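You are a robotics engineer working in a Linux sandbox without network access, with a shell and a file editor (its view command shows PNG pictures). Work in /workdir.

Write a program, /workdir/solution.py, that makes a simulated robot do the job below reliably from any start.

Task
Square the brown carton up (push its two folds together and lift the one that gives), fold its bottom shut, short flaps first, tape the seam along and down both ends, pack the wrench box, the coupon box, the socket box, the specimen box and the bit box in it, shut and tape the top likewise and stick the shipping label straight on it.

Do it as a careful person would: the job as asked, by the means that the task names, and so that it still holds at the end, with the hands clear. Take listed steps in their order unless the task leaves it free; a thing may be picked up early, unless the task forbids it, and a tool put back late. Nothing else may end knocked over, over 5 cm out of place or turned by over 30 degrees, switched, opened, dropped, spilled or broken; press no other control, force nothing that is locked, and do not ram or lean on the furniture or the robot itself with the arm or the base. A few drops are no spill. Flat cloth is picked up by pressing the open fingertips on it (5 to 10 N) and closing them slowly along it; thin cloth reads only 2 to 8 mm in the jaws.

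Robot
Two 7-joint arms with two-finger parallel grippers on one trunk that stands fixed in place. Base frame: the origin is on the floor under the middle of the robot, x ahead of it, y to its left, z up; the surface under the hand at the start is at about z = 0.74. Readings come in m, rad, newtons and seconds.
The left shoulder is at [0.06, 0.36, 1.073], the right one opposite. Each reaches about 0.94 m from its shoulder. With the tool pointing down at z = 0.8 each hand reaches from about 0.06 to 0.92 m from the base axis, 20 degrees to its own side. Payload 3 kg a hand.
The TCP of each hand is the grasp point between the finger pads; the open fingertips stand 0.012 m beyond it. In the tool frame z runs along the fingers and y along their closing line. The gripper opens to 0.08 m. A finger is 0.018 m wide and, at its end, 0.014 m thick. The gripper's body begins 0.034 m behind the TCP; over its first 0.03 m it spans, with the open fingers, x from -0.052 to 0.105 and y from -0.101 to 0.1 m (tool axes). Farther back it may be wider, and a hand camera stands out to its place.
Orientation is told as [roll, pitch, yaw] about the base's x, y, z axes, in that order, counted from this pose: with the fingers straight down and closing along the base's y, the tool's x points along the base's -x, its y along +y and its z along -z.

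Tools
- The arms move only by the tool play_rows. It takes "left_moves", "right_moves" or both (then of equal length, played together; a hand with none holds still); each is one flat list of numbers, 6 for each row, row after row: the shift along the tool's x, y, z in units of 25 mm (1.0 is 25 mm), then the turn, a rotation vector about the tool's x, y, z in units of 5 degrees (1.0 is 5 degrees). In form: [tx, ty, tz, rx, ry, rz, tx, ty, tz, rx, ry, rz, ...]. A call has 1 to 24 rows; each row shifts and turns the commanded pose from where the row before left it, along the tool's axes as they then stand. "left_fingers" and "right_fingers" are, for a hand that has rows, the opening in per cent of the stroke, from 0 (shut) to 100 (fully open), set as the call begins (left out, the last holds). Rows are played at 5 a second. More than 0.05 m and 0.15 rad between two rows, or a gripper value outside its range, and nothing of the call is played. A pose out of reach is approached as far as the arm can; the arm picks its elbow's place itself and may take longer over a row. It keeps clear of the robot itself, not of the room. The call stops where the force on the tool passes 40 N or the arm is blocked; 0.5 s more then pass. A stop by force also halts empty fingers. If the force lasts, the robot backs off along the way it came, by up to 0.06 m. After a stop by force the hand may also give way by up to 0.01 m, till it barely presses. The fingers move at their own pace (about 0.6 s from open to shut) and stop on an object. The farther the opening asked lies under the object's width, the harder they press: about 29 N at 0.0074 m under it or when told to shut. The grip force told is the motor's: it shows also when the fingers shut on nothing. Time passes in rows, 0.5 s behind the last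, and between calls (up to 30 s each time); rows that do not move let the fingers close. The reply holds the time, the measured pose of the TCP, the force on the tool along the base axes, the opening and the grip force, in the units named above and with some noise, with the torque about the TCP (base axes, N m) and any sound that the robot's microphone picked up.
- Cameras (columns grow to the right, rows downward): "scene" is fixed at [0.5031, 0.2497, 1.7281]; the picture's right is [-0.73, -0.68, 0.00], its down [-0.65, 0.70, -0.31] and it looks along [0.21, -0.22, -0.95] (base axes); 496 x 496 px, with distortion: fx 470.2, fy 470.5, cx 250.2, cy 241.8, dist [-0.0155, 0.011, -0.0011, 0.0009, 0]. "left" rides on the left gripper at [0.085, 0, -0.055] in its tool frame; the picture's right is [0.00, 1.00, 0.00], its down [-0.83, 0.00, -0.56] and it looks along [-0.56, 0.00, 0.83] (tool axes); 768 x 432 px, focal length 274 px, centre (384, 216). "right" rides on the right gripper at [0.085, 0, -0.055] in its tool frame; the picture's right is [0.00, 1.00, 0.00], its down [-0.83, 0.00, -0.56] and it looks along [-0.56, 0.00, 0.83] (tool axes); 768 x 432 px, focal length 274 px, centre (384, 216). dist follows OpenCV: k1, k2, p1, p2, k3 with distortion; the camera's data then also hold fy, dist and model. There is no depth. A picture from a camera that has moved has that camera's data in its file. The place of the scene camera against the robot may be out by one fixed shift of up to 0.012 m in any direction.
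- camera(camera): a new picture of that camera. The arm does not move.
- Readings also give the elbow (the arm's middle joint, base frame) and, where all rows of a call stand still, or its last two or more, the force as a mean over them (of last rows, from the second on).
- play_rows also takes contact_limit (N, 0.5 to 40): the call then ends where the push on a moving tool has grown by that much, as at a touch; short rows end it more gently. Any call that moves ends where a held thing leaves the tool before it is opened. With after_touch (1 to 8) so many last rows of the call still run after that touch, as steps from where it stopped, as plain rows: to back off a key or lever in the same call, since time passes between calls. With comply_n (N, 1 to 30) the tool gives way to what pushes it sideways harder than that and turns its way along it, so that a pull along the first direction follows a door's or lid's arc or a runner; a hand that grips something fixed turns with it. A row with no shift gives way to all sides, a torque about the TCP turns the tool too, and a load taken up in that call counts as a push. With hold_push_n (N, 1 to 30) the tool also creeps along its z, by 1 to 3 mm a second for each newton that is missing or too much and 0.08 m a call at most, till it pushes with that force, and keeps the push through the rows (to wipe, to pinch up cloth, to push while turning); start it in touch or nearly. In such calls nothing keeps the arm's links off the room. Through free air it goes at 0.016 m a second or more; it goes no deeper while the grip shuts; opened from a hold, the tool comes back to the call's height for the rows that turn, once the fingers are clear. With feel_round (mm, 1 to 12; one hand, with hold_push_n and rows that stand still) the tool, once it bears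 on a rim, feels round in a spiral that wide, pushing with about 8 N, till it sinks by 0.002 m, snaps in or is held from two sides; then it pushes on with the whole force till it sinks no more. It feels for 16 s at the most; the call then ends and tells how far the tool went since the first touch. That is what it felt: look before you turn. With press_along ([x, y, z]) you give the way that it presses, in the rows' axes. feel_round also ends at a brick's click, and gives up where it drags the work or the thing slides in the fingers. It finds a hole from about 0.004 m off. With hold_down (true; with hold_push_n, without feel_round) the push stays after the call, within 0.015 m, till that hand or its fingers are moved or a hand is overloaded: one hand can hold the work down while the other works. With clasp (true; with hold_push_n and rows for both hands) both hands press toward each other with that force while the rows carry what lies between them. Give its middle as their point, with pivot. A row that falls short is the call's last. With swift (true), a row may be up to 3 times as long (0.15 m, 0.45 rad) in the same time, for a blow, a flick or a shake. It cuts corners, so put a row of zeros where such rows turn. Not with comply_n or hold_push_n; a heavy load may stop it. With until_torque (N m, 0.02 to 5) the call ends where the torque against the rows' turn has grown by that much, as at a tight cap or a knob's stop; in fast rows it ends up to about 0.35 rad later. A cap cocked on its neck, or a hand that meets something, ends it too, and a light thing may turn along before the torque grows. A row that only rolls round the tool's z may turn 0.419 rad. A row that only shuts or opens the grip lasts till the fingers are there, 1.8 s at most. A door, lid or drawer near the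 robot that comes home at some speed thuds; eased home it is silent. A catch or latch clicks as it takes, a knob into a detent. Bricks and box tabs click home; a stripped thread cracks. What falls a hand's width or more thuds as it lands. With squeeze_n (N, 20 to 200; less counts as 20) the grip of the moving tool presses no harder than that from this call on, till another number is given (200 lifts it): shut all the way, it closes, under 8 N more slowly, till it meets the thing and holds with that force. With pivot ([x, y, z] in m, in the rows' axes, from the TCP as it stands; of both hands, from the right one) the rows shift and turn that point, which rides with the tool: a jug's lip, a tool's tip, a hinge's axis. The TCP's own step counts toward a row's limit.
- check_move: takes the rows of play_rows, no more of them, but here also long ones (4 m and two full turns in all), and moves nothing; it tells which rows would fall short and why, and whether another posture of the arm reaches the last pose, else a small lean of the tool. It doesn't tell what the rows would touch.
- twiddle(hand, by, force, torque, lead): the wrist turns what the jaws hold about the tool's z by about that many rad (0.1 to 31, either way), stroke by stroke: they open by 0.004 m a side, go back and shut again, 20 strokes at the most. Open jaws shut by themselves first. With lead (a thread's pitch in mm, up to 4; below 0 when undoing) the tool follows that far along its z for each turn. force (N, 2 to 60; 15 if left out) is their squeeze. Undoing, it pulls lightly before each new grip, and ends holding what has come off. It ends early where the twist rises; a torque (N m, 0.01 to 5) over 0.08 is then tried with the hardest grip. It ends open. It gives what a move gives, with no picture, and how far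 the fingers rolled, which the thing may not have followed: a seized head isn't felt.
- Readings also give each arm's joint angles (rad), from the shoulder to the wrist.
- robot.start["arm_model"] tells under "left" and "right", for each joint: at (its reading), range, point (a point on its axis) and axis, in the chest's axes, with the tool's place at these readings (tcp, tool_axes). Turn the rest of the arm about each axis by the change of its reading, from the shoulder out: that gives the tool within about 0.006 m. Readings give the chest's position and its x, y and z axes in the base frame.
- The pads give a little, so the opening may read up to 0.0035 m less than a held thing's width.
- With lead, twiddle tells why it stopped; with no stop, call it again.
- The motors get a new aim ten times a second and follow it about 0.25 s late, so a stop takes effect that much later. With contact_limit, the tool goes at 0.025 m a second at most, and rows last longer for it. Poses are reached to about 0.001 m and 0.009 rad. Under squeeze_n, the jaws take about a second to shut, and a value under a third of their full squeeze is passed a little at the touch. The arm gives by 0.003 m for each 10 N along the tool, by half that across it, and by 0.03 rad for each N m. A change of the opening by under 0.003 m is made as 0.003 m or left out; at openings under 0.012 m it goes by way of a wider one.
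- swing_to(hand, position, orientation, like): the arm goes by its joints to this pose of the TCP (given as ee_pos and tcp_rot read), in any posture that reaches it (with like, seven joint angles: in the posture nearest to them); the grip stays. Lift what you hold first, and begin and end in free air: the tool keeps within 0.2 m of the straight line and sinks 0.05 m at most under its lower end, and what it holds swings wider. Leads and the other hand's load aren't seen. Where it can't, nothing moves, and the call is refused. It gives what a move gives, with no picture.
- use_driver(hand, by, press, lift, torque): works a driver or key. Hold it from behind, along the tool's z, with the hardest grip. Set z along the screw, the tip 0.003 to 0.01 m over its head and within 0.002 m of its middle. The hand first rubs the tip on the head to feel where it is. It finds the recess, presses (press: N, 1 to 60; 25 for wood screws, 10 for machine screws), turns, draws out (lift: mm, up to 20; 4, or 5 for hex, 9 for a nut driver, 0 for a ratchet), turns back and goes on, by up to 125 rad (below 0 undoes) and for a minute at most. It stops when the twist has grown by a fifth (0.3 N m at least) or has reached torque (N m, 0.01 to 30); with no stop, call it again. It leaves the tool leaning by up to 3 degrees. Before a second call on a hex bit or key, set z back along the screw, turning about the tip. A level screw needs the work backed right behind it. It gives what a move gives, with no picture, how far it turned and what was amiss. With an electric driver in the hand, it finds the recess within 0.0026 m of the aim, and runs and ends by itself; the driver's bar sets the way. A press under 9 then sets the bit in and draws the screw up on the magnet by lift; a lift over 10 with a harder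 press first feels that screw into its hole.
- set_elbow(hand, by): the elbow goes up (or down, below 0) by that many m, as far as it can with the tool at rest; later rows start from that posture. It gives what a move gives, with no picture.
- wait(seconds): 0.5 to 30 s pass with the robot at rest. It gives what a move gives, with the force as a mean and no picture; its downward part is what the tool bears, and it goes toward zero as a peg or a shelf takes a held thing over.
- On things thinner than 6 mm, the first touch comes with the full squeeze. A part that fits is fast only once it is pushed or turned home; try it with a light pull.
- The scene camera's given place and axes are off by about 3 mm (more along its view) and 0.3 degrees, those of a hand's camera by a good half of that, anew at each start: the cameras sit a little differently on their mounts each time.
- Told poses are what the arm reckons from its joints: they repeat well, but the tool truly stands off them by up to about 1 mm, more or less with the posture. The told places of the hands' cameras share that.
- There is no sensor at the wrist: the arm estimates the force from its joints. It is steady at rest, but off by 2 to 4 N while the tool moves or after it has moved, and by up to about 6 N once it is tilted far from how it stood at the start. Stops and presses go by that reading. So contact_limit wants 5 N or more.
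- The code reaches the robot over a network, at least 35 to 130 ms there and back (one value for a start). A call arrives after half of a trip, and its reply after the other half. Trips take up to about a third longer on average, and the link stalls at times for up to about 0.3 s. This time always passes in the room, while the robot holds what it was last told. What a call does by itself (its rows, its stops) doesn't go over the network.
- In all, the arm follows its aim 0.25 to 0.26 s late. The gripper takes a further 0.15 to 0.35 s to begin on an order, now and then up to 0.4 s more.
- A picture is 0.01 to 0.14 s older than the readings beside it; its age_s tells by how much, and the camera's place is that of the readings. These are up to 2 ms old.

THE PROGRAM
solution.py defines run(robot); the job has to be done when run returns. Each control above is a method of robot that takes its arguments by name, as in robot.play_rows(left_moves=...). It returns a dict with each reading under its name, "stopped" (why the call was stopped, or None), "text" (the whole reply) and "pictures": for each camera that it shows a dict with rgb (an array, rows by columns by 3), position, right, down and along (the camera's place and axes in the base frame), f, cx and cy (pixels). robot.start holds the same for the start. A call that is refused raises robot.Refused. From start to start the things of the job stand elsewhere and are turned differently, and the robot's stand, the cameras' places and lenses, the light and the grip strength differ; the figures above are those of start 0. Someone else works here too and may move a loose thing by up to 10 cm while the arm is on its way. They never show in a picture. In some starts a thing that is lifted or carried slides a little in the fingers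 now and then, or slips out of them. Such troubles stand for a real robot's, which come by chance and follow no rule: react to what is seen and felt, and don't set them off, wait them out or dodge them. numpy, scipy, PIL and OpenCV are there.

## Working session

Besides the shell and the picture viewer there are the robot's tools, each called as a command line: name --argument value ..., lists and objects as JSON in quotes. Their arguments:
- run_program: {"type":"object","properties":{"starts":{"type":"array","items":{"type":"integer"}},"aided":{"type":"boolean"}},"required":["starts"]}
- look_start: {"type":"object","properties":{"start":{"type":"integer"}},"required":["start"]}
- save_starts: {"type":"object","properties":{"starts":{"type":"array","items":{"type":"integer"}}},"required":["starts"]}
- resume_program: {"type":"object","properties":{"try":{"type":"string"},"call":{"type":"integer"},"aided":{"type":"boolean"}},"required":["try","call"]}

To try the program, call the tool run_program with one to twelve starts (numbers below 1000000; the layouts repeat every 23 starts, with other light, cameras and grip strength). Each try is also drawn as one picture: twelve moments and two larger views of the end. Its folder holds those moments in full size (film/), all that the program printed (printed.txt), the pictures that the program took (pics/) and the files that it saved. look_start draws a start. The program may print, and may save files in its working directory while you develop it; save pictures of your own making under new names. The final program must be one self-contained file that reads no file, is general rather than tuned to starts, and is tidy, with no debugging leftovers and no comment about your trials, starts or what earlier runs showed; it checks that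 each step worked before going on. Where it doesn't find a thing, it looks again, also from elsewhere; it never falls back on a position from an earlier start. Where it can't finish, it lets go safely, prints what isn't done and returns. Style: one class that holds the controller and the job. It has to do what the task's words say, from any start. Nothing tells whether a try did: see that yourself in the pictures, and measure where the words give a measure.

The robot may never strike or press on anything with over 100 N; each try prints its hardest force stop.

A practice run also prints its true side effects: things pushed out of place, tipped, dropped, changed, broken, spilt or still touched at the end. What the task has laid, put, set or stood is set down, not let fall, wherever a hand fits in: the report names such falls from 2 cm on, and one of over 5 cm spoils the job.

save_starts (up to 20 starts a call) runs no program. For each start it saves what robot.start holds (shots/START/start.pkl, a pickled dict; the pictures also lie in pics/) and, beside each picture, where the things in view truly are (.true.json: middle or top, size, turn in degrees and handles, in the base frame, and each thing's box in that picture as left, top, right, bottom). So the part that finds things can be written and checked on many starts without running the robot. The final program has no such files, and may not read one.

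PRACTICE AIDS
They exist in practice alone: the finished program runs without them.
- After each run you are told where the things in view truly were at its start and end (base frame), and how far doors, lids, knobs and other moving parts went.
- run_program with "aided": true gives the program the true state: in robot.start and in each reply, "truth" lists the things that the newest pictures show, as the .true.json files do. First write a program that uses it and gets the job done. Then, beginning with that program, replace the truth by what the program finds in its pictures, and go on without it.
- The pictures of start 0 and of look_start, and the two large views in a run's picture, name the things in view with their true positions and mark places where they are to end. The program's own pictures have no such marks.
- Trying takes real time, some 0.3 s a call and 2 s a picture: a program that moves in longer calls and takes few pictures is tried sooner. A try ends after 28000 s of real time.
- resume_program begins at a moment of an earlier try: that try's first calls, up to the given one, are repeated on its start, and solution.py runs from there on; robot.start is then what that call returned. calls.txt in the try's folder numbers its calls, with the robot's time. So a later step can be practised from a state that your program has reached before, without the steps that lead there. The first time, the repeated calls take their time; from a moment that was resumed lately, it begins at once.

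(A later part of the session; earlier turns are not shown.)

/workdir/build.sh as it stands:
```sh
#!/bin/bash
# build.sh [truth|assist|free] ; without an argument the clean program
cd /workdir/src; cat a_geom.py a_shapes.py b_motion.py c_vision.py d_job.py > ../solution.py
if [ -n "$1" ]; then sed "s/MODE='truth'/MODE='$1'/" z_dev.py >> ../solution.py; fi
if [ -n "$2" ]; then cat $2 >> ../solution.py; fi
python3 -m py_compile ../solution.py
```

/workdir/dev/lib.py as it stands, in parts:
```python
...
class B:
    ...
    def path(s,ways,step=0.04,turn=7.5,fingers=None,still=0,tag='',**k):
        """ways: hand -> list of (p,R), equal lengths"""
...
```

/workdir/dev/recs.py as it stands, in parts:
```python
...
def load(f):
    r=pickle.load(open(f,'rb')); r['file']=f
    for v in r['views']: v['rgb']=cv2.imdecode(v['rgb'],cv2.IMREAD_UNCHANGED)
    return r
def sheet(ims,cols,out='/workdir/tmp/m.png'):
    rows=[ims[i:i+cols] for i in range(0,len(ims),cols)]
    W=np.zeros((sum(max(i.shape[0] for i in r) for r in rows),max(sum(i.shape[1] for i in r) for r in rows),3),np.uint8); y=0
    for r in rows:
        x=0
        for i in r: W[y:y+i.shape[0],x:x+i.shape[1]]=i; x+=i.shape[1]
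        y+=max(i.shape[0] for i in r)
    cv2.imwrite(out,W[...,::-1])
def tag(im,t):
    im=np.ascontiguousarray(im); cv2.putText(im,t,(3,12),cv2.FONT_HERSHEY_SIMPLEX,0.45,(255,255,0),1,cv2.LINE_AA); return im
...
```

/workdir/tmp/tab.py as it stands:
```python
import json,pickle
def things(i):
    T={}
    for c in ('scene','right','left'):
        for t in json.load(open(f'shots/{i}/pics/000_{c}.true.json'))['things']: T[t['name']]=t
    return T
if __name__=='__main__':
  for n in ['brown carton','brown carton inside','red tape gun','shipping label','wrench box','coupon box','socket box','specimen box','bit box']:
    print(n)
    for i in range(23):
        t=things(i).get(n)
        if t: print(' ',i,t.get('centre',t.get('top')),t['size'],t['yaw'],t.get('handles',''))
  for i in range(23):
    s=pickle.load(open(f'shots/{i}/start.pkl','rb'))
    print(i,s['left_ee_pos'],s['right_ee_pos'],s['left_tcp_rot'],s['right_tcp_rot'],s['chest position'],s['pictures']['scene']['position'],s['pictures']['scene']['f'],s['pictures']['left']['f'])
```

```bash
cd /workdir && sed -n 281,540p src/d_job.py; cat dev/log.sh; cat dev/sheet.py; cat dev/recs.py
```

```text
        self.go(RIGHT, self.carton @ shift(0.04, -0.2, face + 0.1) @ mirror(CAMERA_OUTSIDE),
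                fingers=OPEN, settle=2)
        self.search("the carton held shut", HANDS, lambda views: self.see_carton(
            views, carton_shape(face, 90, 90), span=0.02), movers=[RIGHT])
        self.take_gun()
        end = OUTER_L + ROLLER
        self.go(RIGHT, self.gun_pose(0.66, -0.3, face + 0.06, 0),
                self.carton @ self.gun_pose(end - 0.03, -0.14, face + 0.05, 0),
                self.carton @ self.gun_pose(end + 0.012, 0, face + 0.04, 0), settle=2)
        self.check_gun()
        self.go(RIGHT, self.carton @ self.gun_pose(end + 0.012, 0, face - 0.06, 0), step=0.025)
        roll([(end - 0.008, -0.06, 0)])
        edge = [(ROLLER - 0.006 + 0.004 * angle / 90, *sin_cos(angle)) for angle in (30, 60, 90)]
        roll([(end - 0.008, -0.005, 0)] + [(OUTER_L + r * cos, r * sin, 0) for r, sin, cos in edge]
             + [(OUTER_L - 0.06, ROLLER - 0.003, 0)])

        hold = self.carton @ self.on_long_flap(face, 90, 0.025, 45, 0.006)
        self.go_by(LEFT, 0, 0, 0.03)
        self.go(LEFT, self.carton @ shift(-0.06, 0.14, face + 0.08) @ turn(Z, 45) @ CAMERA_OUTSIDE)
        self.go(LEFT, shift(0, 0.03, 0.03) @ hold, shift(z=0.01) @ hold, fingers=OPEN)
        self.go(LEFT, hold, step=0.005, settle=1)

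        roll([(x, ROLLER - 0.003, lean) for x, lean in ((0, -5), (-0.055, -20), (-OUTER_L, -35))])
        edge = [(ROLLER - 0.002, *sin_cos(angle), -35 - angle / 3) for angle in (30, 60, 90)]
        roll([(-OUTER_L - r * sin, r * cos - 0.002, lean) for r, sin, cos, lean in edge]
             + [(0.001 - end, -0.012, -65), (0.003 - end, -0.02, -65), (0.003 - end, -0.065, -65)])
        roll([(-end - 0.012 * k, -0.065 + 0.002 * k, -65 + 5 * k) for k in range(1, 10)], 0.012)
        self.go_by(LEFT, 0, 0, 0.02)
        self.go_by(LEFT, 0, 0.1, 0.08)
        self.go_by(RIGHT, 0, -0.2, 0.1)
        self.go(RIGHT, self.gun_pose(0.62, -0.3, 0.95, -10))
        self.put_gun_back()
        self.check_tape(face)

    # Packing

    def splay_long_flaps(self):
        def pose(angle, radius, tilt, press):
            return self.on_long_flap(TOP_FACE, angle, radius, tilt, press, inside=True)

        self.go_both(self.carton, [pose(0, 0.12, 15, -0.008), pose(0, 0.055, 15, -0.004)],
                     fingers=0.05)
        self.go_both(self.carton, [pose(-angle, 0.055 + angle / 14000, 15 + angle / 9, 0.002)
                                   for angle in sweep(0, 140, 7.5)])
        self.wait(10)
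        self.go_both(self.carton, [pose(-angle, 0.045, 25, -0.002) for angle in sweep(140, 70, 10)])
        self.spread(0.03, 0.1)

    def obstacles(self, name):
        """Points on what stands round a box."""
        return np.vstack([
            self.clutter(without=name),
            patch(self.carton, (-HALF_L, HALF_L), (HALF_W, HALF_W + FLAP), TOP_FACE),
            *(patch(self.carton, (x, x), (-HALF_W, HALF_W), z)
              for x in (-OUTER_L, OUTER_L) for z in np.arange(0.76, 0.92, 0.01))])

    def plan_grasp(self, name):
        """The grasp of a box that leaves the hand the most room."""
        frame, (length, width, height) = self.boxes[name]
        things = self.obstacles(name)
        things = things[np.hypot(*(things[:, :2] - frame[:2, 3]).T) < 0.2]
        grasps = []
        for quarter, lean, slack, offset in itertools.product(
                range(4), range(-30, 31, 5), (0.018, 0.01), (0, -0.015, 0.015)):
            across, along = (length, width) if quarter % 2 else (width, length)
            pose = (frame @ turn(Z, 90 * quarter) @ shift(offset, 0, TABLE + height - 0.012)
                    @ turn(Y, lean) @ aim(-Z, X) @ shift(z=-TIP))
            camera_side = (yaw_of(frame) + 90 * quarter + 90) % 360 - 90
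            if (across < 0.064 and 0 <= camera_side <= 235
                    and apply(pose, (0.11, 0, -0.046))[2] > TABLE + 0.012
                    and self.within_reach(LEFT, pose) and self.within_reach(LEFT, shift(z=0.05) @ pose)):
                free = self.hand_room(pose, across + slack, things)
                merit = min(free, 0.008) + 0.3 * slack - 0.0001 * abs(lean) - 0.2 * abs(offset)
                grasps.append({"merit": merit, "free": free, "pose": pose, "opening": across + slack,
                               "width": across, "offset": offset,
                               "dip": (along / 2 + abs(offset)) * sin_cos(abs(lean))[0]})
        if not grasps:
            raise RuntimeError(f"the {name} box is out of reach")
        return max(grasps, key=lambda grasp: grasp["merit"])

    def see_boxes(self, views, name):
        """Place the named box and any other one that shows."""
        return {other: self.see_box(views, other) for other in list(self.boxes)}[name]

    def pick_box(self, name):
        above = self.plan_grasp(name)["pose"]
        self.go(LEFT, self.raised(LEFT, above, 0.13), shift(z=0.1) @ above, fingers=OPEN, settle=2)
        self.search(f"the {name} box", [LEFT], lambda views: self.see_boxes(views, name))
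        grasp = self.plan_grasp(name)
        print(name, f"free {grasp['free']*1e3:.0f} w {grasp['width']} dip {grasp['dip']*1e3:.0f} off {grasp['offset']} yaw {yaw_of(grasp['pose']):.0f}", end="; ")
        self.go(LEFT, shift(z=0.07) @ grasp["pose"], shift(z=0.035) @ grasp["pose"],
                fingers=grasp["opening"], settle=2)
        self.go(LEFT, grasp["pose"], step=0.01, settle=1, contact_limit=10)
        self.set_fingers(LEFT, 0)
        if not self.holds(LEFT, grasp["width"]):
            raise RuntimeError(f"the fingers missed the {name} box")
        self.go_by(LEFT, 0, 0, 0.05, step=0.015)
        self.go(LEFT, self.raised(LEFT, self.told[LEFT], 0.08))
        return grasp

    def raised(self, hand, pose, height):
        """The pose raised by the height, and drawn toward the shoulder as far as that needs."""
        pose = shift(z=height) @ pose
        inward = SHOULDER[hand][:2] - pose[:2, 3]
        while not self.within_reach(hand, pose):
            pose = shift(*0.01 * inward) @ pose
        return pose

    def pack_box(self, name):
        grasp = self.pick_box(name)
        x, side, floor = BOXES[name][2]
        under = self.boxes[name][1][2] + grasp["dip"]
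        y = side * (HALF_W - grasp["width"] / 2 - 0.028)
        spot = self.carton @ shift(x, y) @ aim(-Z, -np.sign(x) * X) @ shift(grasp["offset"])
        carry, release = max(0.9, 0.868 + under), max(0.807, floor + under + 0.003)
        self.go(LEFT, shift(0.68, 0.21, carry) @ CAMERA_OUTSIDE, shift(0, 0.21, carry) @ spot,
                shift(z=carry) @ spot, settle=1)
        self.go(LEFT, shift(z=release + 0.02) @ spot)
        self.go(LEFT, shift(z=release) @ spot, step=0.005, settle=1)
        if not self.holds(LEFT, grasp["width"]):
            raise RuntimeError(f"the {name} box is not in the fingers")
        self.set_fingers(LEFT, grasp["width"] + 0.008)
        del self.boxes[name]
        self.go(LEFT, shift(z=0.92) @ spot, settle=2)
        self.look(LEFT)
        self.go(LEFT, shift(0, 0.2, 0.92) @ spot, shift(0.68, 0.21, 0.92) @ CAMERA_OUTSIDE)

    def pack(self):
        self.work_carton("spread the long flaps", self.splay_long_flaps, 1.03, carton_shape(TOP_FACE, 0, 0),
                         *(carton_shape(TOP_FACE, 0, angles) for angles in (-86, (-86, 0), (0, -86))))
        self.go_by(RIGHT, -0.05, -0.16, 0)
        self.go_by(LEFT, 0, 0.12, -0.04)
        for name in BOXES:
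            for _ in range(4):
                if self.attempt(self.pack_box, name) or name not in self.boxes:
                    break
                self.withdraw(LEFT)
                self.go(LEFT, shift(0.68, 0.21, 1.0) @ CAMERA_OUTSIDE, OVERLOOK, fingers=OPEN, settle=2)
                self.search(f"the {name} box", [LEFT], lambda views: self.see_boxes(views, name))
            else:
                raise RuntimeError(f"could not pack the {name} box")
        self.go_by(LEFT, 0, 0, 0.1)

    # The top

    def shut_top(self):
        """Fold the short flaps, then the long ones, and leave the left hand holding both down."""
        def short(end, angle, radius, press=0.0):
            tips = [(0, end * (OPEN / 2 + offset), TIP) for offset in (0, FINGER_THICK)]
            hinge = np.array([end * HALF_L, 0.035, TOP_FACE - 2 * BOARD])
            return self.carton @ self.on_flap(hinge, end * X, angle, radius, CAMERA_OUTSIDE, tips, press)

        def right_long(angle, radius, tilt, press=0.0):
            return self.carton @ shift(0.07) @ mirror(self.on_long_flap(TOP_FACE, angle, radius, tilt, press))

        def left_long(angle, radius, tilt, press=0.0):
            hand = turn(X, -tilt) @ turn(Y, -18) @ CAMERA_BEHIND
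            tips = [(x, 0.03, TIP) for x in (-FINGER_HALF, FINGER_HALF)]
            hinge = np.array([-0.07, HALF_W, TOP_FACE - BOARD])
            return self.carton @ self.on_flap(hinge, Y, angle, radius, hand, tips, press)

        self.flank(1.03)
        self.find_carton(carton_shape(TOP_FACE, 0, -86))
        steady = self.carton @ mirror(shift(0, 0.083, TOP_FACE - 0.0085) @ self.leaning(25)
                                      @ shift(-FINGER_HALF, 0, -TIP))
        self.go(RIGHT, shift(z=0.06) @ steady, shift(z=0.015) @ steady, fingers=0.016)
        self.go(RIGHT, steady, step=0.004, settle=1)
        self.go(LEFT, short(-1, 0, 0.11, -0.01), short(-1, 0, 0.05, -0.01), fingers=OPEN)
        self.go(LEFT, *(short(-1, angle, np.interp(angle, (0, 90, 122), (0.05, 0.038, 0.046)))
                        for angle in sweep(0, 123)))
        self.wait(10)
        self.go(LEFT, *(short(-1, angle, 0.04) for angle in sweep(120, 60, 10)),
                short(-1, 0, 0.11), short(1, 0, 0.11, -0.01), short(1, 0, 0.06, -0.01))
        self.go(LEFT, *(short(1, angle, 0.06 - 0.002 * angle / 90, 0.002 * angle / 90)
                        for angle in sweep(0, 90, 5)), step=0.01, settle=1)

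        self.go_by(RIGHT, 0, -0.03, 0.04)
        self.go_by(RIGHT, 0, -0.09, 0)
        self.go(RIGHT, right_long(-90, 0.11, 50, -0.03), fingers=0.025)
        self.go(RIGHT, right_long(-105, 0.1, 50), right_long(-105, 0.063, 50), step=0.015)
        self.go(RIGHT, *(right_long(angle, np.interp(angle, (-100, 0, 90), (0.063, 0.055, 0.048)),
                                    np.interp(angle, (-60, 30), (50, 40)), 0.004 * max(angle, 0) / 90)
                         for angle in sweep(-105, 90, 7.5)), settle=1)

        self.go_by(LEFT, 0, 0, 0.04, step=0.015)
        self.go_by(LEFT, 0, 0.16, 0.04)
        self.go(LEFT, left_long(-90, 0.115, 45, -0.05), fingers=0.06)
        self.go(LEFT, left_long(-103, 0.11, 45), left_long(-103, 0.06, 45), step=0.015)
        self.go(LEFT, *(left_long(angle, np.interp(angle, (-100, 0, 90), (0.06, 0.052, 0.045)),
                                  np.interp(angle, (-60, 70), (45, 0)), 0.004 * max(angle, 0) / 90)
                        for angle in sweep(-103, 90, 7.5)), left_long(90, 0.045, 0, 0.007), settle=1)
        self.go_by(RIGHT, 0, -0.01, 0.03)
        self.go_by(RIGHT, 0, -0.12, 0.08)

    # The label

    def stick_label(self):
        pitch = 54
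        sin, cos = sin_cos(pitch)
        pinch = aim(X * cos - Z * sin, -Y) @ shift(z=-TIP)
        self.go_by(LEFT, 0, 0.15, 0)

        def grip():
            return self.label @ shift(LABEL_HINGE, 0, LABEL_HEIGHT) @ pinch @ shift(z=-0.015)

        self.go(RIGHT, shift(-0.05, 0.03, 0.1) @ grip(), fingers=OPEN, settle=2)
        self.search("the label", [RIGHT], self.see_label)
        print("label room", self.hand_room(grip(), 0.07, self.clutter("feeder")), self.within_reach(RIGHT, grip()))
        self.go(RIGHT, grip() @ shift(z=-0.04), fingers=0.066)
        self.go(RIGHT, grip(), step=0.01, settle=1)
        self.set_fingers(RIGHT, 0)
        self.go_by(RIGHT, 0.008, 0, 0.06, step=0.01)
        self.go_by(RIGHT, -0.04, 0, 0.08, settle=2)
        self.look(RIGHT)

        spot = self.carton @ shift(0, 0.037, TOP_FACE - 0.0015)

        def laying(angle, reach):
            sin, cos = sin_cos(angle)
            return spot @ shift(LABEL_HALF[0] - reach * cos, 0, reach * sin) @ pinch

        first = laying(pitch + 5, 0.082)
        self.go(RIGHT, shift(z=0.05) @ first)
        self.go(RIGHT, shift(z=0.004) @ first, step=0.012)
        self.go(RIGHT, *(laying(angle, np.interp(angle, (9, 50), (0.077, 0.082)))
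                         for angle in sweep(pitch + 5, 9, 10)), step=0.005, settle=2)
        self.go_by(RIGHT, 0.004, 0, 0.004, fingers=0.014, settle=3)
        self.go(RIGHT, spot @ shift(-0.07, 0, 0.025) @ pinch, step=0.004)
        self.go_by(RIGHT, 0, 0, 0.05, settle=2)
        self.look(RIGHT)
        for x in (0.035, 0, -0.035):
            dab = spot @ shift(x, 0, TIP) @ turn(Y, -10) @ CAMERA_BEHIND
            self.go(RIGHT, shift(z=0.02) @ dab, fingers=0.02)
            self.go(RIGHT, shift(z=-0.003) @ dab, step=0.005, settle=3)
            self.go(RIGHT, shift(z=0.02) @ dab)
        self.go_by(RIGHT, 0, -0.1, 0.12)
        self.flank(1.0)
        self.find_carton(taped_shape(TOP_FACE))

    def do_job(self):
        self.survey()
        self.work_carton("square the carton up", self.square_up, 1.05, flat_shape(),
                         lying_shape(0), lying_shape(-12), lying_shape(12))
        self.shut_bottom()
        self.tape_seam(BOTTOM_FACE)
        self.work_carton("turn the carton upright", self.turn_upright, 1.05, taped_shape(BOTTOM_FACE),
                         carton_shape(TOP_FACE, 0, 0), taped_shape(BOTTOM_FACE))
        self.pack()
        self.shut_top()
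        self.tape_seam(TOP_FACE)
        self.stick_label()


def run(robot):
    Packer(robot).do_job()
#!/bin/bash
# log.sh RUN|last [from [to]] : compact log
d=$(ls -d /workdir/runs/${1/last/}* | tail -1)
awk -v a=${2:-0} -v b=${3:-9999} '$1>=a && $1<=b' $d/log.txt | sed -E 's/ q\[[^]]*\]//g; s/(back|front|left|right)\.[bt]:-?0 ?//g' | cut -c1-200
#!/usr/bin/env python3
# sheet.py RUN cols scale sel... ; sel: indices/slices into sorted pictures (without the start's)
import sys,glob
from PIL import Image, ImageDraw
run=sorted(glob.glob(f'/workdir/runs/{sys.argv[1]}*'))[-1] if sys.argv[1]!='last' else sorted(glob.glob('/workdir/runs/*'))[-1]
cols=int(sys.argv[2]); sc=float(sys.argv[3])
fs=sorted(glob.glob(run+'/pics/*.png'),key=lambda f:int(f.split('/')[-1].split('_')[0]))
fs=[f for f in fs if '/000_' not in f]
sel=[]
for a in sys.argv[4:] or [':']:
    if a in('left','right','scene'): fs=[f for f in fs if a in f.split('/')[-1]]; continue
    if a=='film': fs=sorted(glob.glob(run+'/film/*')); continue
    if a.startswith('n'): sel+=[f for f in fs if int(f.split('/')[-1].split('_')[0])==int(a[1:])]; continue
    sel+=eval(f'fs[{a}]') if ':' in a else [fs[int(a)]]
sel=sel or fs
ims=[]
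for f in sel:
    i=Image.open(f).convert('RGB')
    if f.endswith(('left.png','right.png')): i=i.rotate(180)
    i=i.resize((int(i.width*sc),int(i.height*sc)),Image.LANCZOS); ImageDraw.Draw(i).text((3,3),f.split('/')[-1],fill=(255,255,0)); ims.append(i)
rows=[ims[i:i+cols] for i in range(0,len(ims),cols)]
W=Image.new('RGB',(max(sum(i.width for i in r) for r in rows),sum(max(i.height for i in r) for r in rows)))
y=0
for r in rows:
    x=0
    for i in r: W.paste(i,(x,y)); x+=i.width
    y+=max(i.height for i in r)
W.save('/workdir/tmp/m.png'); print(run,len(fs),W.size)
import pickle,glob,cv2,numpy as np
def load(f):
    r=pickle.load(open(f,'rb')); r['file']=f
    for v in r['views']: v['rgb']=cv2.imdecode(v['rgb'],cv2.IMREAD_UNCHANGED)
    return r
def sheet(ims,cols,out='/workdir/tmp/m.png'):
    rows=[ims[i:i+cols] for i in range(0,len(ims),cols)]
    W=np.zeros((sum(max(i.shape[0] for i in r) for r in rows),max(sum(i.shape[1] for i in r) for r in rows),3),np.uint8); y=0
    for r in rows:
        x=0
        for i in r: W[y:y+i.shape[0],x:x+i.shape[1]]=i; x+=i.shape[1]
        y+=max(i.shape[0] for i in r)
    cv2.imwrite(out,W[...,::-1])
def tag(im,t):
    im=np.ascontiguousarray(im); cv2.putText(im,t,(3,12),cv2.FONT_HERSHEY_SIMPLEX,0.45,(255,255,0),1,cv2.LINE_AA); return im
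import sys; sys.path.insert(0,'/workdir')
import solution as S
def views(r): return [S.make_view(v,v['hand'],v['gap']) for v in r['views']]
def draw(v,items,sc=1,crop=False,edges=False):
    im=v['rgb'].copy() if not edges else np.repeat(v['edges'].max(0)[...,None],3,2)
    im=np.where(v['free'][...,None]>0,im,im//2).astype(np.uint8)
    im=cv2.resize(im,None,fx=sc,fy=sc,interpolation=cv2.INTER_CUBIC if sc>1 else cv2.INTER_AREA); U=[]
    for shape,pose,col in items:
        p,_=S.outline(shape,S.apply(np.linalg.inv(pose),v['eye']))
        u=(S.project(v,S.apply(pose,p))+.5)*sc-.5; U.append(u)
        for a in u:
            if np.abs(a).max()<5000: cv2.circle(im,tuple(np.rint(a*16).astype(int).tolist()),14,col,-1,cv2.LINE_AA,4)
    if crop:
        U=np.vstack(U); lo=np.clip(U.min(0)-25,0,np.array(im.shape[1::-1])-40).astype(int); hi=np.maximum(U.max(0)+25,40).astype(int); im=im[lo[1]:hi[1],lo[0]:hi[0]]
    return np.ascontiguousarray(im[::-1,::-1])
```

```bash
cd /workdir && ./build.sh dev && wc -l solution.py && ls runs | tail -5
```

```text
1241 solution.py
048_start7
049_start0
049_start3
049_start7
049_start9
```

run_program --starts '[9,0]' --aided true

```text
start 9: the program ran to its end; ended at 204 s after 91 calls; force stops 0; side effects: sp carton back bottom is still touched; sp carton front bottom is still touched; sp gun is still touched; picture: runs/050_start9/film.png
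truly, at the start (base frame, m): brown carton middle [0.72, -0.01, 0.742], turned -90.0 degrees; wrench box middle [0.755, 0.295, 0.751], turned 1.0 degrees; brown carton inside top [0.678, -0.01, 0.818], turned -90.0 degrees; coupon box middle [0.71, 0.195, 0.752], turned -92.0 degrees; socket box middle [0.625, 0.195, 0.756], turned -87.0 degrees; specimen box middle [0.79, 0.195, 0.755], turned -86.0 degrees; bit box middle [0.87, 0.195, 0.754], turned -93.0 degrees; shipping label middle [0.893, -0.345, 0.815], turned -90.0 degrees; brown carton back bottom flap middle [0.634, -0.16, 0.751], turned to 0.0 degrees (shut 90.0, open 0.0); brown carton back wall middle [0.72, -0.16, 0.751], turned to 178.0 degrees (shut 90.0, open 0.0); brown carton left bottom flap middle [0.638, 0.02, 0.748], turned to 0.0 degrees (shut 90.0, open 0.0); brown carton front bottom flap middle [0.634, -0.01, 0.742], turned to 0.0 degrees (shut 90.0, open 0.0); brown carton left wall middle [0.72, 0.02, 0.748], turned to 2.0 degrees (shut 90.0, open 0.0); brown carton back top flap middle [0.806, -0.16, 0.751], turned to 0.0 degrees (shut 90.0, open 0.0)
truly, at the end (base frame, m): brown carton middle [0.677, 0.011, 0.864], turned 179.0 degrees; wrench box middle [0.755, 0.295, 0.751], turned 1.0 degrees; brown carton inside top [0.676, -0.066, 0.906], turned 179.0 degrees; coupon box middle [0.71, 0.195, 0.752], turned -92.0 degrees; socket box middle [0.625, 0.195, 0.756], turned -87.0 degrees; specimen box middle [0.79, 0.195, 0.755], turned -86.0 degrees; bit box middle [0.87, 0.195, 0.754], turned -93.0 degrees; shipping label middle [0.893, -0.345, 0.815], turned -90.0 degrees; brown carton right bottom flap middle [0.605, -0.065, 0.907], turned to 92.2 degrees (shut 90.0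, open 0.0); red tape gun middle [0.854, -0.074, 1.094], turned -35.0 degrees; brown carton right wall middle [0.567, -0.064, 0.864], turned to 88.7 degrees (shut 90.0, open 0.0); brown carton back bottom flap middle [0.672, -0.105, 0.912], turned to 89.8 degrees (shut 90.0, open 0.0); brown carton front bottom flap middle [0.676, -0.028, 0.912], turned to 90.1 degrees (shut 90.0, open 0.0); brown carton back wall middle [0.671, -0.143, 0.864], turned to 91.3 degrees (shut 90.0, open 0.0); brown carton left bottom flap middle [0.743, -0.067, 0.907], turned to 91.1 degrees (shut 90.0, open 0.0); brown carton right top flap middle [0.567, -0.064, 0.781], turned to 0.0 degrees (shut 90.0, open 0.0)
truly, parts that move: brown carton back bottom flap turns from 90 (shut) to 0 (open) degrees: 0 at the start, -2.3 to 90.4 on the way, 89.8 at the end; brown carton back wall turns from 90 (shut) to 0 (open) degrees: 178 at the start, 45 to 178 on the way, 91.3 at the end; brown carton left bottom flap turns from 90 (shut) to 0 (open) degrees: 0 at the start, 0 to 150.9 on the way, 91.1 at the end; brown carton front bottom flap turns from 90 (shut) to 0 (open) degrees: 0 at the start, 0 to 90.2 on the way, 90.1 at the end; brown carton left wall turns from 90 (shut) to 0 (open) degrees: 2 at the start, 2 to 91.8 on the way, 88.8 at the end; brown carton back top flap turns from 90 (shut) to 0 (open) degrees: 0 at the start, 0 to 1 on the way, 0.9 at the end; brown carton left top flap turns from 90 (shut) to 0 (open) degrees: 0 at the start, 0 to 0 on the way, -0 at the end; brown carton front top flap turns from 90 (shut) to 0 (open) degrees: 0 at the start, 0 to 0.8 on the way, 0.8 at the end
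marks [379. 159.] marks [395. 160.] FAILED 91 RuntimeError('the gun has slid in the fingers') ['do_job:1132', 'tape_seam:897', 'check_gun:858']

start 0: the program ran to its end; ended at 412 s after 179 calls; force stops 1, the hardest at 40 N; side effects: none; picture: runs/050_start0/film.png
truly, at the start (base frame, m): brown carton middle [0.681, -0.005, 0.742], turned -91.0 degrees; wrench box middle [0.759, 0.342, 0.751], turned -6.0 degrees; brown carton inside top [0.639, -0.004, 0.818], turned -91.0 degrees; coupon box middle [0.698, 0.168, 0.752], turned -103.0 degrees; socket box middle [0.621, 0.214, 0.756], turned -81.0 degrees; specimen box middle [0.769, 0.22, 0.755], turned -82.0 degrees; bit box middle [0.856, 0.149, 0.754], turned -96.0 degrees; shipping label middle [0.939, -0.351, 0.815], turned -96.0 degrees; brown carton back bottom flap middle [0.593, -0.154, 0.751], turned to 0.0 degrees (shut 90.0, open 0.0); brown carton back wall middle [0.679, -0.155, 0.751], turned to 178.0 degrees (shut 90.0, open 0.0); brown carton back top flap middle [0.766, -0.156, 0.751], turned to 0.0 degrees (shut 90.0, open 0.0); brown carton front bottom flap middle [0.595, -0.004, 0.742], turned to 0.0 degrees (shut 90.0, open 0.0); brown carton left bottom flap middle [0.599, 0.026, 0.748], turned to 0.0 degrees (shut 90.0, open 0.0); brown carton left wall middle [0.682, 0.025, 0.748], turned to 2.0 degrees (shut 90.0, open 0.0); red tape gun middle [0.739, -0.422, 0.769], turned 26.0 degrees; brown carton front top flap middle [0.768, -0.006, 0.742], turned to 0.0 degrees (shut 90.0, open 0.0)
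truly, at the end (base frame, m): brown carton middle [0.667, 0.006, 0.79], turned 0.0 degrees; wrench box middle [0.688, -0.098, 0.758], turned 2.0 degrees; brown carton inside top [0.667, -0.07, 0.748], turned 0.0 degrees; coupon box middle [0.619, -0.043, 0.759], turned -179.0 degrees; socket box middle [0.621, 0.214, 0.756], turned -81.0 degrees; specimen box middle [0.769, 0.22, 0.755], turned -82.0 degrees; bit box middle [0.856, 0.149, 0.754], turned -96.0 degrees; shipping label middle [0.939, -0.351, 0.815], turned -96.0 degrees; brown carton back top flap middle [0.673, -0.185, 0.839], turned to -88.0 degrees (shut 90.0, open 0.0); red tape gun middle [0.739, -0.421, 0.769], turned 25.0 degrees; brown carton front top flap middle [0.667, 0.044, 0.841], turned to -85.0 degrees (shut 90.0, open 0.0); brown carton back wall middle [0.672, -0.147, 0.79], turned to 92.0 degrees (shut 90.0, open 0.0); brown carton left top flap middle [0.563, -0.071, 0.872], turned to 0.3 degrees (shut 90.0, open 0.0); brown carton right top flap middle [0.777, -0.07, 0.872], turned to -0.0 degrees (shut 90.0, open 0.0); brown carton left wall middle [0.563, -0.071, 0.79], turned to 88.0 degrees (shut 90.0, open 0.0); brown carton back bottom flap middle [0.672, -0.109, 0.742], turned to 90.0 degrees (shut 90.0, open 0.0)
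truly, parts that move: brown carton back bottom flap turns from 90 (shut) to 0 (open) degrees: 0 at the start, -2.3 to 90.3 on the way, 90 at the end; brown carton back wall turns from 90 (shut) to 0 (open) degrees: 178 at the start, 45 to 178 on the way, 92 at the end; brown carton back top flap turns from 90 (shut) to 0 (open) degrees: 0 at the start, -146 to 1.2 on the way, -88 at the end; brown carton front bottom flap turns from 90 (shut) to 0 (open) degrees: 0 at the start, 0 to 90.3 on the way, 90 at the end; brown carton left bottom flap turns from 90 (shut) to 0 (open) degrees: 0 at the start, 0 to 150.2 on the way, 89.7 at the end; brown carton left wall turns from 90 (shut) to 0 (open) degrees: 2 at the start, 2 to 95.2 on the way, 88 at the end; brown carton front top flap turns from 90 (shut) to 0 (open) degrees: 0 at the start, -141.5 to 1.1 on the way, -85 at the end; brown carton left top flap turns from 90 (shut) to 0 (open) degrees: 0 at the start, 0 to 0.4 on the way, 0.3 at the end
marks [389. 173.] marks [401. 177.] wrench free 26 w 0.036 dip 0 off 0 yaw 174; coupon free 6 w 0.04 dip 10 off -0.015 yaw 77; 167 pack_box:1005 stopped in row 2 (left hand): the force on the tool passed its limit at 40 N (the readings are from after the stop); the commanded pose is now the measured one
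Trouble in pack_box: the move was stopped: stopped in row 2 (left hand): the force on the tool passed its limit at 40 N (the readings are from after the stop); the commanded pose is now the measured one
168 withdraw:457 heard: thud
173 pack:1026 coupon NOT FOUND [24 0] [24 5] [16 1]
175 pack:1026 coupon NOT FOUND [24 1] [26 1] [18 1]
177 pack:1026 coupon NOT FOUND [25 0] [22 0] [13 1]
179 pack:1026 coupon NOT FOUND [24 0] [19 0] [20 1]
FAILED 179 RuntimeError('the coupon box is not to be seen') ['do_job:1135', 'pack:1026', 'search:522']
```

```bash
cd /workdir && dev/log.sh 050_start0 95 180 | cut -c1-170
```

```text
95 tape_seam:901 211s r e[-0.3 -0.6 3.1] F[-0 4 3] g21.9
96 tape_seam:905 212s l e[-1.0 -0.1 -0.5] F[1 -0 1] g50.0
97 tape_seam:906 214s l e[-1.0 -1.2 0.3] F[2 -1 1] g50.0
98 tape_seam:907 217s l e[-1.0 -0.3 -0.0] F[-0 -2 -0] g80.1
99 tape_seam:908 218s l e[-0.4 -0.9 4.2] F[-1 0 8] g80.1
100 tape_seam:910 223s r e[-0.5 -0.6 4.7] F[-1 2 6] g21.9 heard: rip, rip, rip, rip
101 tape_seam:910 229s r e[-0.6 -0.2 2.2] F[-2 3 -0] g21.9 heard: rip, rip, rip
102 tape_seam:912 234s r e[-1.5 -0.7 -0.2] F[-5 2 -6] g21.9 heard: rip
103 tape_seam:912 237s r e[-1.6 -0.3 -0.5] F[-5 2 -7] g21.9 heard: rip
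104 tape_seam:914 241s r e[-0.1 -0.9 0.4] F[-3 3 -7] g21.9 heard: snap
105 tape_seam:915 242s l e[-1.0 -0.6 -1.2] F[1 -1 0] g80.1
106 tape_seam:916 244s l e[-1.3 -1.2 -0.3] F[0 -2 -3] g80.1
107 tape_seam:917 245s r e[0.2 -0.0 -0.3] F[-3 3 -8] g21.9
108 tape_seam:918 247s r e[0.4 -0.6 -1.2] F[-3 3 -7] g21.9
109 put_gun_back:862 252s r e[-0.9 -0.0 -1.5] F[1 1 -2] g21.9
110 put_gun_back:863 254s r e[-0.5 -0.7 0.3] F[-0 0 2] g21.9
111 put_gun_back:864 257s r e[-1.2 -0.5 0.3] F[0 1 -0] g59.8
112 put_gun_back:865 259s r e[-0.6 -0.0 -2.0] F[0 1 -0] g59.8
113 flank:569 261s l e[-0.9 -0.4 -0.2] F[0 1 2] g80.1 r e[-0.3 -0.6 -1.4] F[-1 3 -1] g79.9
114 check_tape:875 look left
115 check_tape:875 look right
115 check_tape:875 carton ok [24] [0.676 -0.065] -0.4 moved [0 1] err [1.5 0.7] 0.8d back.b:90 back.t:1 back.w:92 front.b:90 left.b:91 left.w:88 right.b:90 right.w:88
116 check_tape:878 266s l e[-1.1 -0.1 -0.3] F[-0 -2 0] g80.1 r e[-0.1 -0.9 -2.0] F[-0 2 1] g79.9
117 check_tape:879 look left
118 check_tape:879 look right
119 flank:569 269s l e[-0.9 -0.8 0.1] F[-0 1 1] g80.1 r e[-0.2 -1.0 -1.3] F[1 1 -0] g79.9
120 turn_upright:760 273s l e[-1.4 -0.3 -0.9] F[1 -1 2] g80.1 r e[-0.2 -1.0 -2.1] F[0 3 -0] g79.9
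121 turn_over:739 276s l e[-1.0 -0.7 -0.1] F[2 0 1] g50.0 r e[-0.3 -0.9 -1.1] F[-1 -0 -2] g50.0
122 turn_over:740 278s l e[-1.0 -1.4 -0.9] F[1 -1 1] g50.0 r e[-0.8 -0.1 -2.2] F[-1 1 -1] g50.0
123 turn_over:741 279s l e[0.4 4.0 -0.9] F[-3 9 2] g50.2 r e[-0.0 -5.3 -2.0] F[-2 -8 -1] g50.0
124 turn_over:742 281s l e[0.3 4.1 -0.8] F[1 7 -2] g50.0 r e[0.6 -5.6 -1.9] F[-1 -6 -3] g50.0
125 turn_over:744 286s l e[0.5 4.0 -1.4] F[-1 7 -0] g50.0 r e[0.8 -5.7 -2.6] F[-1 -6 -2] g50.0
126 turn_over:744 289s l e[-0.5 3.7 -0.1] F[1 6 -1] g50.0 r e[0.0 -5.5 -2.0] F[-2 -7 -1] g50.0
127 turn_over:746 290s l e[0.1 3.4 -0.7] F[-0 8 2] g50.0 r e[0.2 -5.7 -2.7] F[1 -7 -2] g50.0
128 turn_over:747 292s l e[0.6 4.6 0.9] F[0 9 5] g50.0 r e[-0.4 -4.5 -1.2] F[-2 -5 1] g50.0
129 turn_over:748 293s l e[-1.3 -0.4 -1.3] F[-0 -2 1] g50.0 r e[-1.1 -0.5 -2.0] F[-3 3 -1] g50.0
130 turn_over:749 295s l e[-1.3 0.5 -0.5] F[2 1 1] g50.0 r e[-0.1 -1.4 -2.4] F[1 2 -2] g50.0
131 flank:569 297s l e[-1.3 -0.4 -0.4] F[1 0 2] g80.1 r e[0.4 -1.6 -1.8] F[1 2 1] g79.9
132 work_carton:624 look left
133 work_carton:624 look right
133 work_carton:624 carton ok [19] [16] [0.671 -0.066] 0.7 moved [-1 -1] err [-0.2 -0.7] 0.1d back.b:90 back.t:1 back.w:92 front.t:1 left.w:88 right.w:88
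134 splay_long_flaps:928 301s l e[-1.6 -0.0 -0.3] F[2 1 -0] g50.0 r e[-0.6 -0.4 -2.2] F[0 2 0] g50.0
135 splay_long_flaps:930 306s l e[-1.0 1.6 1.6] F[-1 -0 4] g50.2 r e[-0.0 -2.0 0.6] F[-2 -2 4] g49.8
137 splay_long_flaps:933 318s l e[-1.3 0.5 -0.8] F[0 2 -0] g50.0 r e[-1.1 -0.9 -2.2] F[-0 1 -1] g50.0
138 splay_long_flaps:934 320s l e[-1.3 -0.4 -0.4] F[2 0 -1] g50.0 r e[-0.7 -1.3 -2.4] F[-0 2 -0] g50.0
139 flank:569 321s l e[-1.0 -0.2 -0.8] F[2 1 1] g80.1 r e[-0.3 -1.3 -1.9] F[-2 2 1] g79.9
140 work_carton:624 look left
141 work_carton:624 look right
141 work_carton:624 carton ok [22] [21] [21] [0.669 -0.069] 1.5 moved [-2 -3] err [-0.2 -0.3] 0.5d back.b:90 back.t:-88 back.w:92 front.t:-85 left.w:88 right.w:88
142 pack:1018 325s r e[-1.0 -0.9 -2.2] F[0 2 -0] g79.9
143 pack:1019 326s l e[-1.5 0.0 -0.4] F[2 -1 2] g80.1
144 pick_box:974 330s l e[-1.2 -0.6 -1.7] F[1 0 0] g80.1
145 pick_box:975 look left
145 pick_box:975 wrench ok [34 73] [34 73] [0.759 0.342] -5.6 moved [-1 1] err [0.5 0.0] 0.4d 
145 pick_box:975 coupon ok [32 54] [32 54] [0.699 0.168] 78.0 moved [0 0] err [1.0 0.0] 1.0d 
145 pick_box:975 socket NOT FOUND [10 31] [16 24] [18 24] 
145 pick_box:975 specimen ok [29 40] [29 39] [0.769 0.220] 98.1 moved [1 0] err [0.5 0.0] 0.1d 
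145 pick_box:975 bit ok [21 64] [29 43] [0.857 0.150] -94.7 moved [-1 2] err [1.0 1.5] 1.3d 
146 pick_box:978 340s l e[-1.5 -0.2 -1.2] F[1 1 1] g54.1
147 pick_box:980 342s l e[-1.1 -0.5 -1.3] F[2 0 3] g54.1
148 pick_box:981 344s l e[-1.2 -0.6 -1.4] F[-2 -0 4] g35.9
149 pick_box:984 345s l e[-0.9 -0.2 -1.6] F[2 1 -0] g35.9
150 pick_box:985 346s l e[-1.5 0.2 -1.8] F[2 0 0] g35.9
151 pack_box:1003 351s l e[-1.4 -0.2 -1.2] F[0 2 1] g35.9
152 pack_box:1003 354s l e[-2.4 -0.0 -1.6] F[1 1 0] g35.9
153 pack_box:1005 355s l e[-1.6 -0.4 -0.1] F[1 2 -0] g35.9
154 pack_box:1006 356s l e[-1.5 -0.3 -1.0] F[0 2 2] g35.9
155 pack_box:1009 358s l e[-1.5 -0.4 -0.8] F[0 2 3] g43.9
156 pack_box:1011 360s l e[-1.3 -0.2 -0.5] F[2 3 2] g43.9
157 pack_box:1012 look left
158 pack_box:1013 365s l e[-1.1 -0.8 -1.0] F[3 -0 2] g43.9
159 pick_box:974 366s l e[-0.7 -0.2 -1.4] F[1 0 4] g79.7
160 pick_box:975 look left
160 pick_box:975 coupon ok [38 88] [38 88] [0.698 0.168] 77.4 moved [-1 0] err [0.0 0.0] 0.4d 
160 pick_box:975 socket ok [32 76] [32 76] [0.621 0.213] 99.7 moved [-1 -1] err [0.0 -1.0] 0.7d 
160 pick_box:975 specimen ok [33 40] [33 40] [0.768 0.220] -82.1 moved [-1 -1] err [-0.5 -0.5] -0.1d 
160 pick_box:975 bit ok [24 74] [30 56] [0.856 0.149] 83.3 moved [-1 -1] err [-0.5 0.5] -0.7d 
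161 pick_box:978 372s l e[-1.2 -0.3 -0.8] F[2 0 0] g57.8
162 pick_box:980 375s l e[-0.8 -0.5 -0.9] F[1 0 3] g57.8
163 pick_box:981 376s l e[-0.8 -0.5 -0.9] F[0 -0 3] g39.9
164 pick_box:984 378s l e[-0.7 -0.2 -0.6] F[2 2 -3] g39.9
165 pick_box:985 379s l e[-0.9 -0.8 -0.8] F[1 -2 -4] g39.9
166 pack_box:1003 384s l e[-1.1 -0.4 -0.7] F[0 0 -2] g39.9
167 pack_box:1005 385s l e[-0.5 -0.0 37.0] F[0 4 4] g39.9 stopped in row 2 (left hand): the force on the tool passed its limit at 40 N (the readings are from after the st
168 withdraw:457 387s l e[-0.3 0.0 0.1] F[0 2 4] g54.9 heard: thud
169 withdraw:458 388s l e[-0.7 0.8 -1.1] F[2 1 1] g54.9
170 withdraw:459 390s l e[-1.6 -0.3 -1.5] F[1 1 1] g54.9
171 pack:1025 395s l e[-1.8 -0.5 -1.1] F[2 -1 2] g79.9
172 pack:1025 396s l e[-1.4 -0.3 -0.7] F[2 -0 1] g79.9
173 pack:1026 look left
173 pack:1026 coupon NOT FOUND [24 0] [24 5] [16 1] 
173 pack:1026 socket ok [29 81] [29 81] [0.622 0.214] -81.1 moved [1 1] err [1.0 0.0] -0.1d 
173 pack:1026 specimen ok [25 41] [25 41] [0.769 0.219] 98.8 moved [1 -1] err [0.0 -1.0] 0.8d 
173 pack:1026 bit ok [28 56] [28 56] [0.857 0.149] 84.0 moved [1 0] err [1.0 0.5] 0.0d 
174 pack:1026 401s l e[-2.2 -0.8 -0.6] F[2 -1 0] g79.9
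175 pack:1026 look left
175 pack:1026 coupon NOT FOUND [24 1] [26 1] [18 1] 
175 pack:1026 socket ok [28 82] [28 82] [0.622 0.213] -80.5 moved [0 -1] err [1.0 -0.5] 0.5d 
175 pack:1026 specimen ok [24 45] [24 45] [0.768 0.220] -85.6 moved [-1 1] err [-0.5 -0.5] -3.6d 
175 pack:1026 bit ok [24 76] [29 57] [0.857 0.148] 82.5 moved [0 -2] err [1.0 -1.0] -1.5d 
176 pack:1026 406s l e[-2.1 -0.5 -0.7] F[0 1 0] g79.9
177 pack:1026 look left
177 pack:1026 coupon NOT FOUND [25 0] [22 0] [13 1] 
177 pack:1026 socket ok [25 80] [25 80] [0.622 0.213] -79.9 moved [0 0] err [1.0 -0.5] 1.1d 
177 pack:1026 specimen ok [26 42] [26 42] [0.769 0.218] -79.3 moved [1 -1] err [0.5 -1.5] 2.7d 
177 pack:1026 bit ok [28 59] [28 59] [0.859 0.149] -97.0 moved [2 1] err [3.0 0.0] -1.0d 
178 pack:1026 412s l e[-2.1 -1.1 -0.8] F[0 0 2] g79.9
179 pack:1026 look left
179 pack:1026 coupon NOT FOUND [24 0] [19 0] [20 1] 
179 pack:1026 socket ok [28 85] [28 85] [0.622 0.214] -79.9 moved [0 1] err [1.0 0.0] 1.1d 
179 pack:1026 specimen ok [23 50] [23 50] [0.769 0.220] -81.4 moved [0 1] err [0.5 -0.5] 0.6d 
179 pack:1026 bit ok [28 59] [28 59] [0.858 0.149] 83.3 moved [-1 0] err [2.0 0.0] -0.7d 
```

```bash
cd /workdir && ls runs/050_start0/*.pkl | sed 's/.*look_//' | tr '\n' ' ' && python3 dev/sheet.py 050_start0 3 0.62 -18:-6
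```

```text
002_survey.pkl 003_survey.pkl 005_drag_flat.pkl 006_drag_flat.pkl 013_raise_walls.pkl 014_raise_walls.pkl 030_work_carton.pkl 031_work_carton.pkl 042_work_carton.pkl 043_work_carton.pkl 052_work_carton.pkl 053_work_carton.pkl 064_turn_lengthwise.pkl 065_turn_lengthwise.pkl 072_work_carton.pkl 073_work_carton.pkl 078_tape_seam.pkl 079_tape_seam.pkl 082_take_gun.pkl 086_take_gun.pkl 091_check_gun.pkl 114_check_tape.pkl 115_check_tape.pkl 117_check_tape.pkl 118_check_tape.pkl 132_work_carton.pkl 133_work_carton.pkl 140_work_carton.pkl 141_work_carton.pkl 145_pick_box.pkl 157_pack_box.pkl 160_pick_box.pkl 173_pack.pkl 175_pack.pkl 177_pack.pkl 179_pack.pkl /workdir/runs/050_start0 36 (1428, 1068)
```

View /workdir/tmp/m.png

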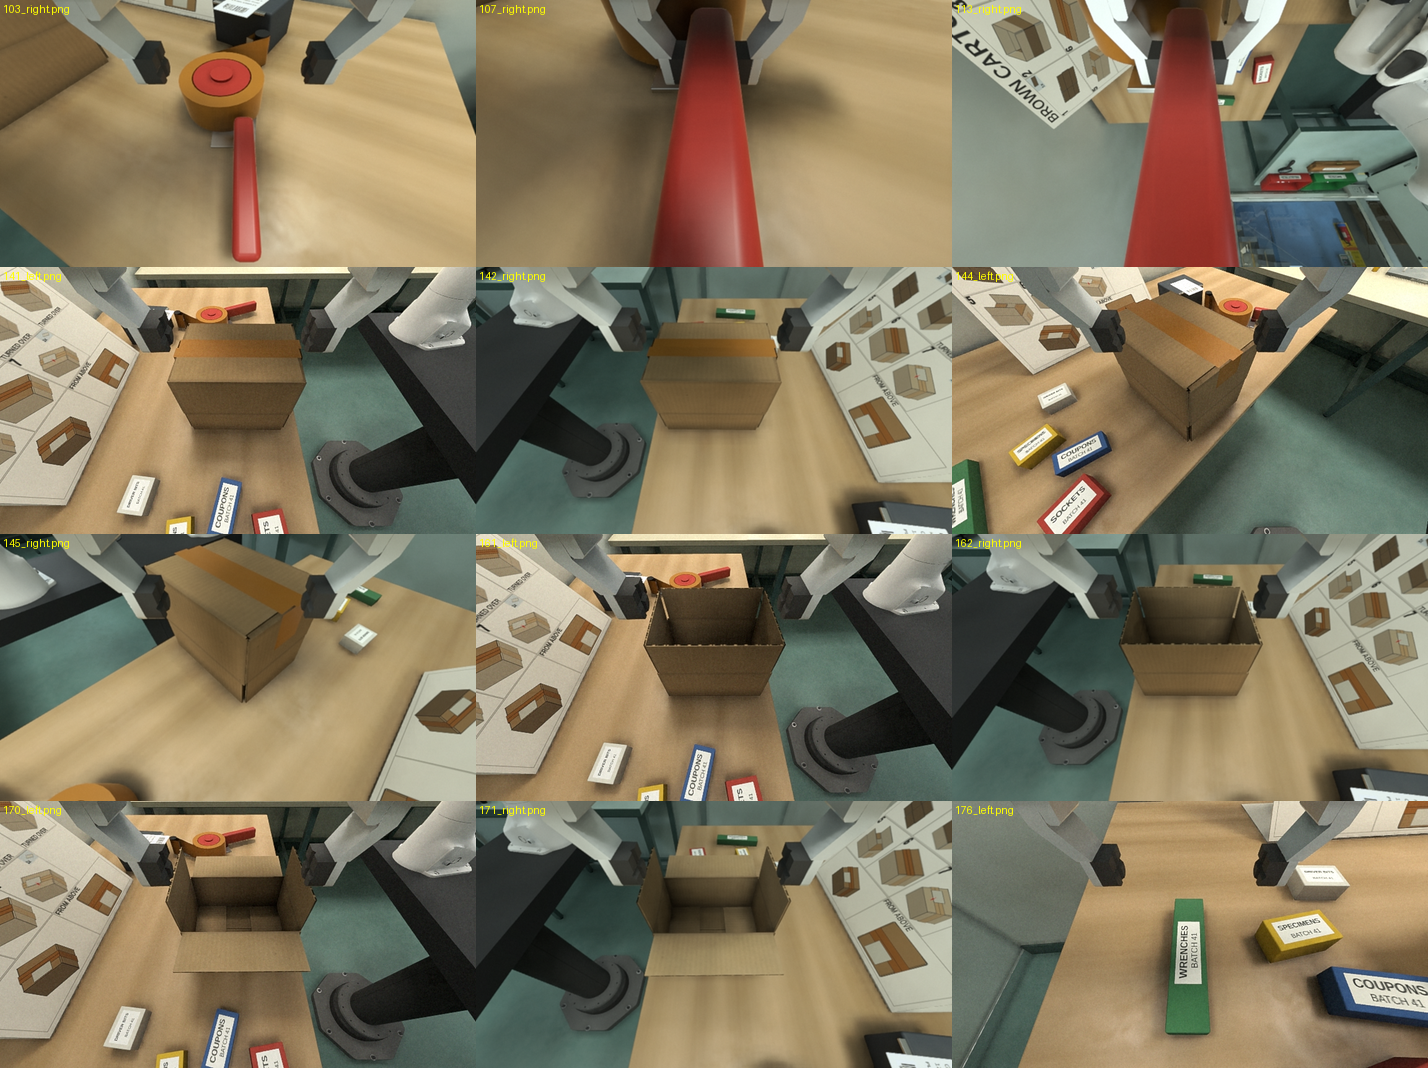

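```bash
cd /workdir && cat tmp/g1.py; cat > tmp/h1.py <<'E'
import sys,glob; sys.path.insert(0,'/workdir/dev')
from recs import *
ims=[]
for d in sorted(glob.glob('runs/049*')+glob.glob('runs/05*')):
    fs=sorted(glob.glob(d+'/look*gun*.pkl'))
    for f in fs:
        r=load(f); v=r['views'][0]
        if v['gap']>0.03: continue
        ims.append(tag(v['rgb'][230:,270:500][::-1,::-1],f[5:15]+f[20:29]))
sheet([cv2.resize(i,None,fx=1.5,fy=1.5) for i in ims],4); print(len(ims))
E
python3 tmp/h1.py
```

```text
import sys,time; sys.path.insert(0,'/workdir/dev'); sys.path.insert(0,'/workdir/tmp')
from recs import *
from solution import *
from tab import things
class R: start=pickle.load(open('/workdir/shots/9/start.pkl','rb'))
for i in range(10):
    s=Packer(R); T=things(i); s.carton=WORKPLACE; s.gun=place(.89,-.5,10); s.label=place(.89,-.34,0); o=[]
    s.boxes={n:(place(*T[n+' box']['centre'][:2],T[n+' box']['yaw']),BOXES[n][0]) for n in BOXES}; t0=time.time()
    for n in BOXES:
        g=s.plan_grasp(n); o.append(f"{n[:3]} f{g['free']*1e3:.0f} dip{g['dip']*1e3:.0f} o{g['offset']*1e3:.0f} s{(g['opening']-g['width'])*1e3:.0f} y{yaw_of(g['pose']):.0f}"); del s.boxes[n]
    print(i,*o,f'{time.time()-t0:.1f}s',sep=' | ')
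15
```

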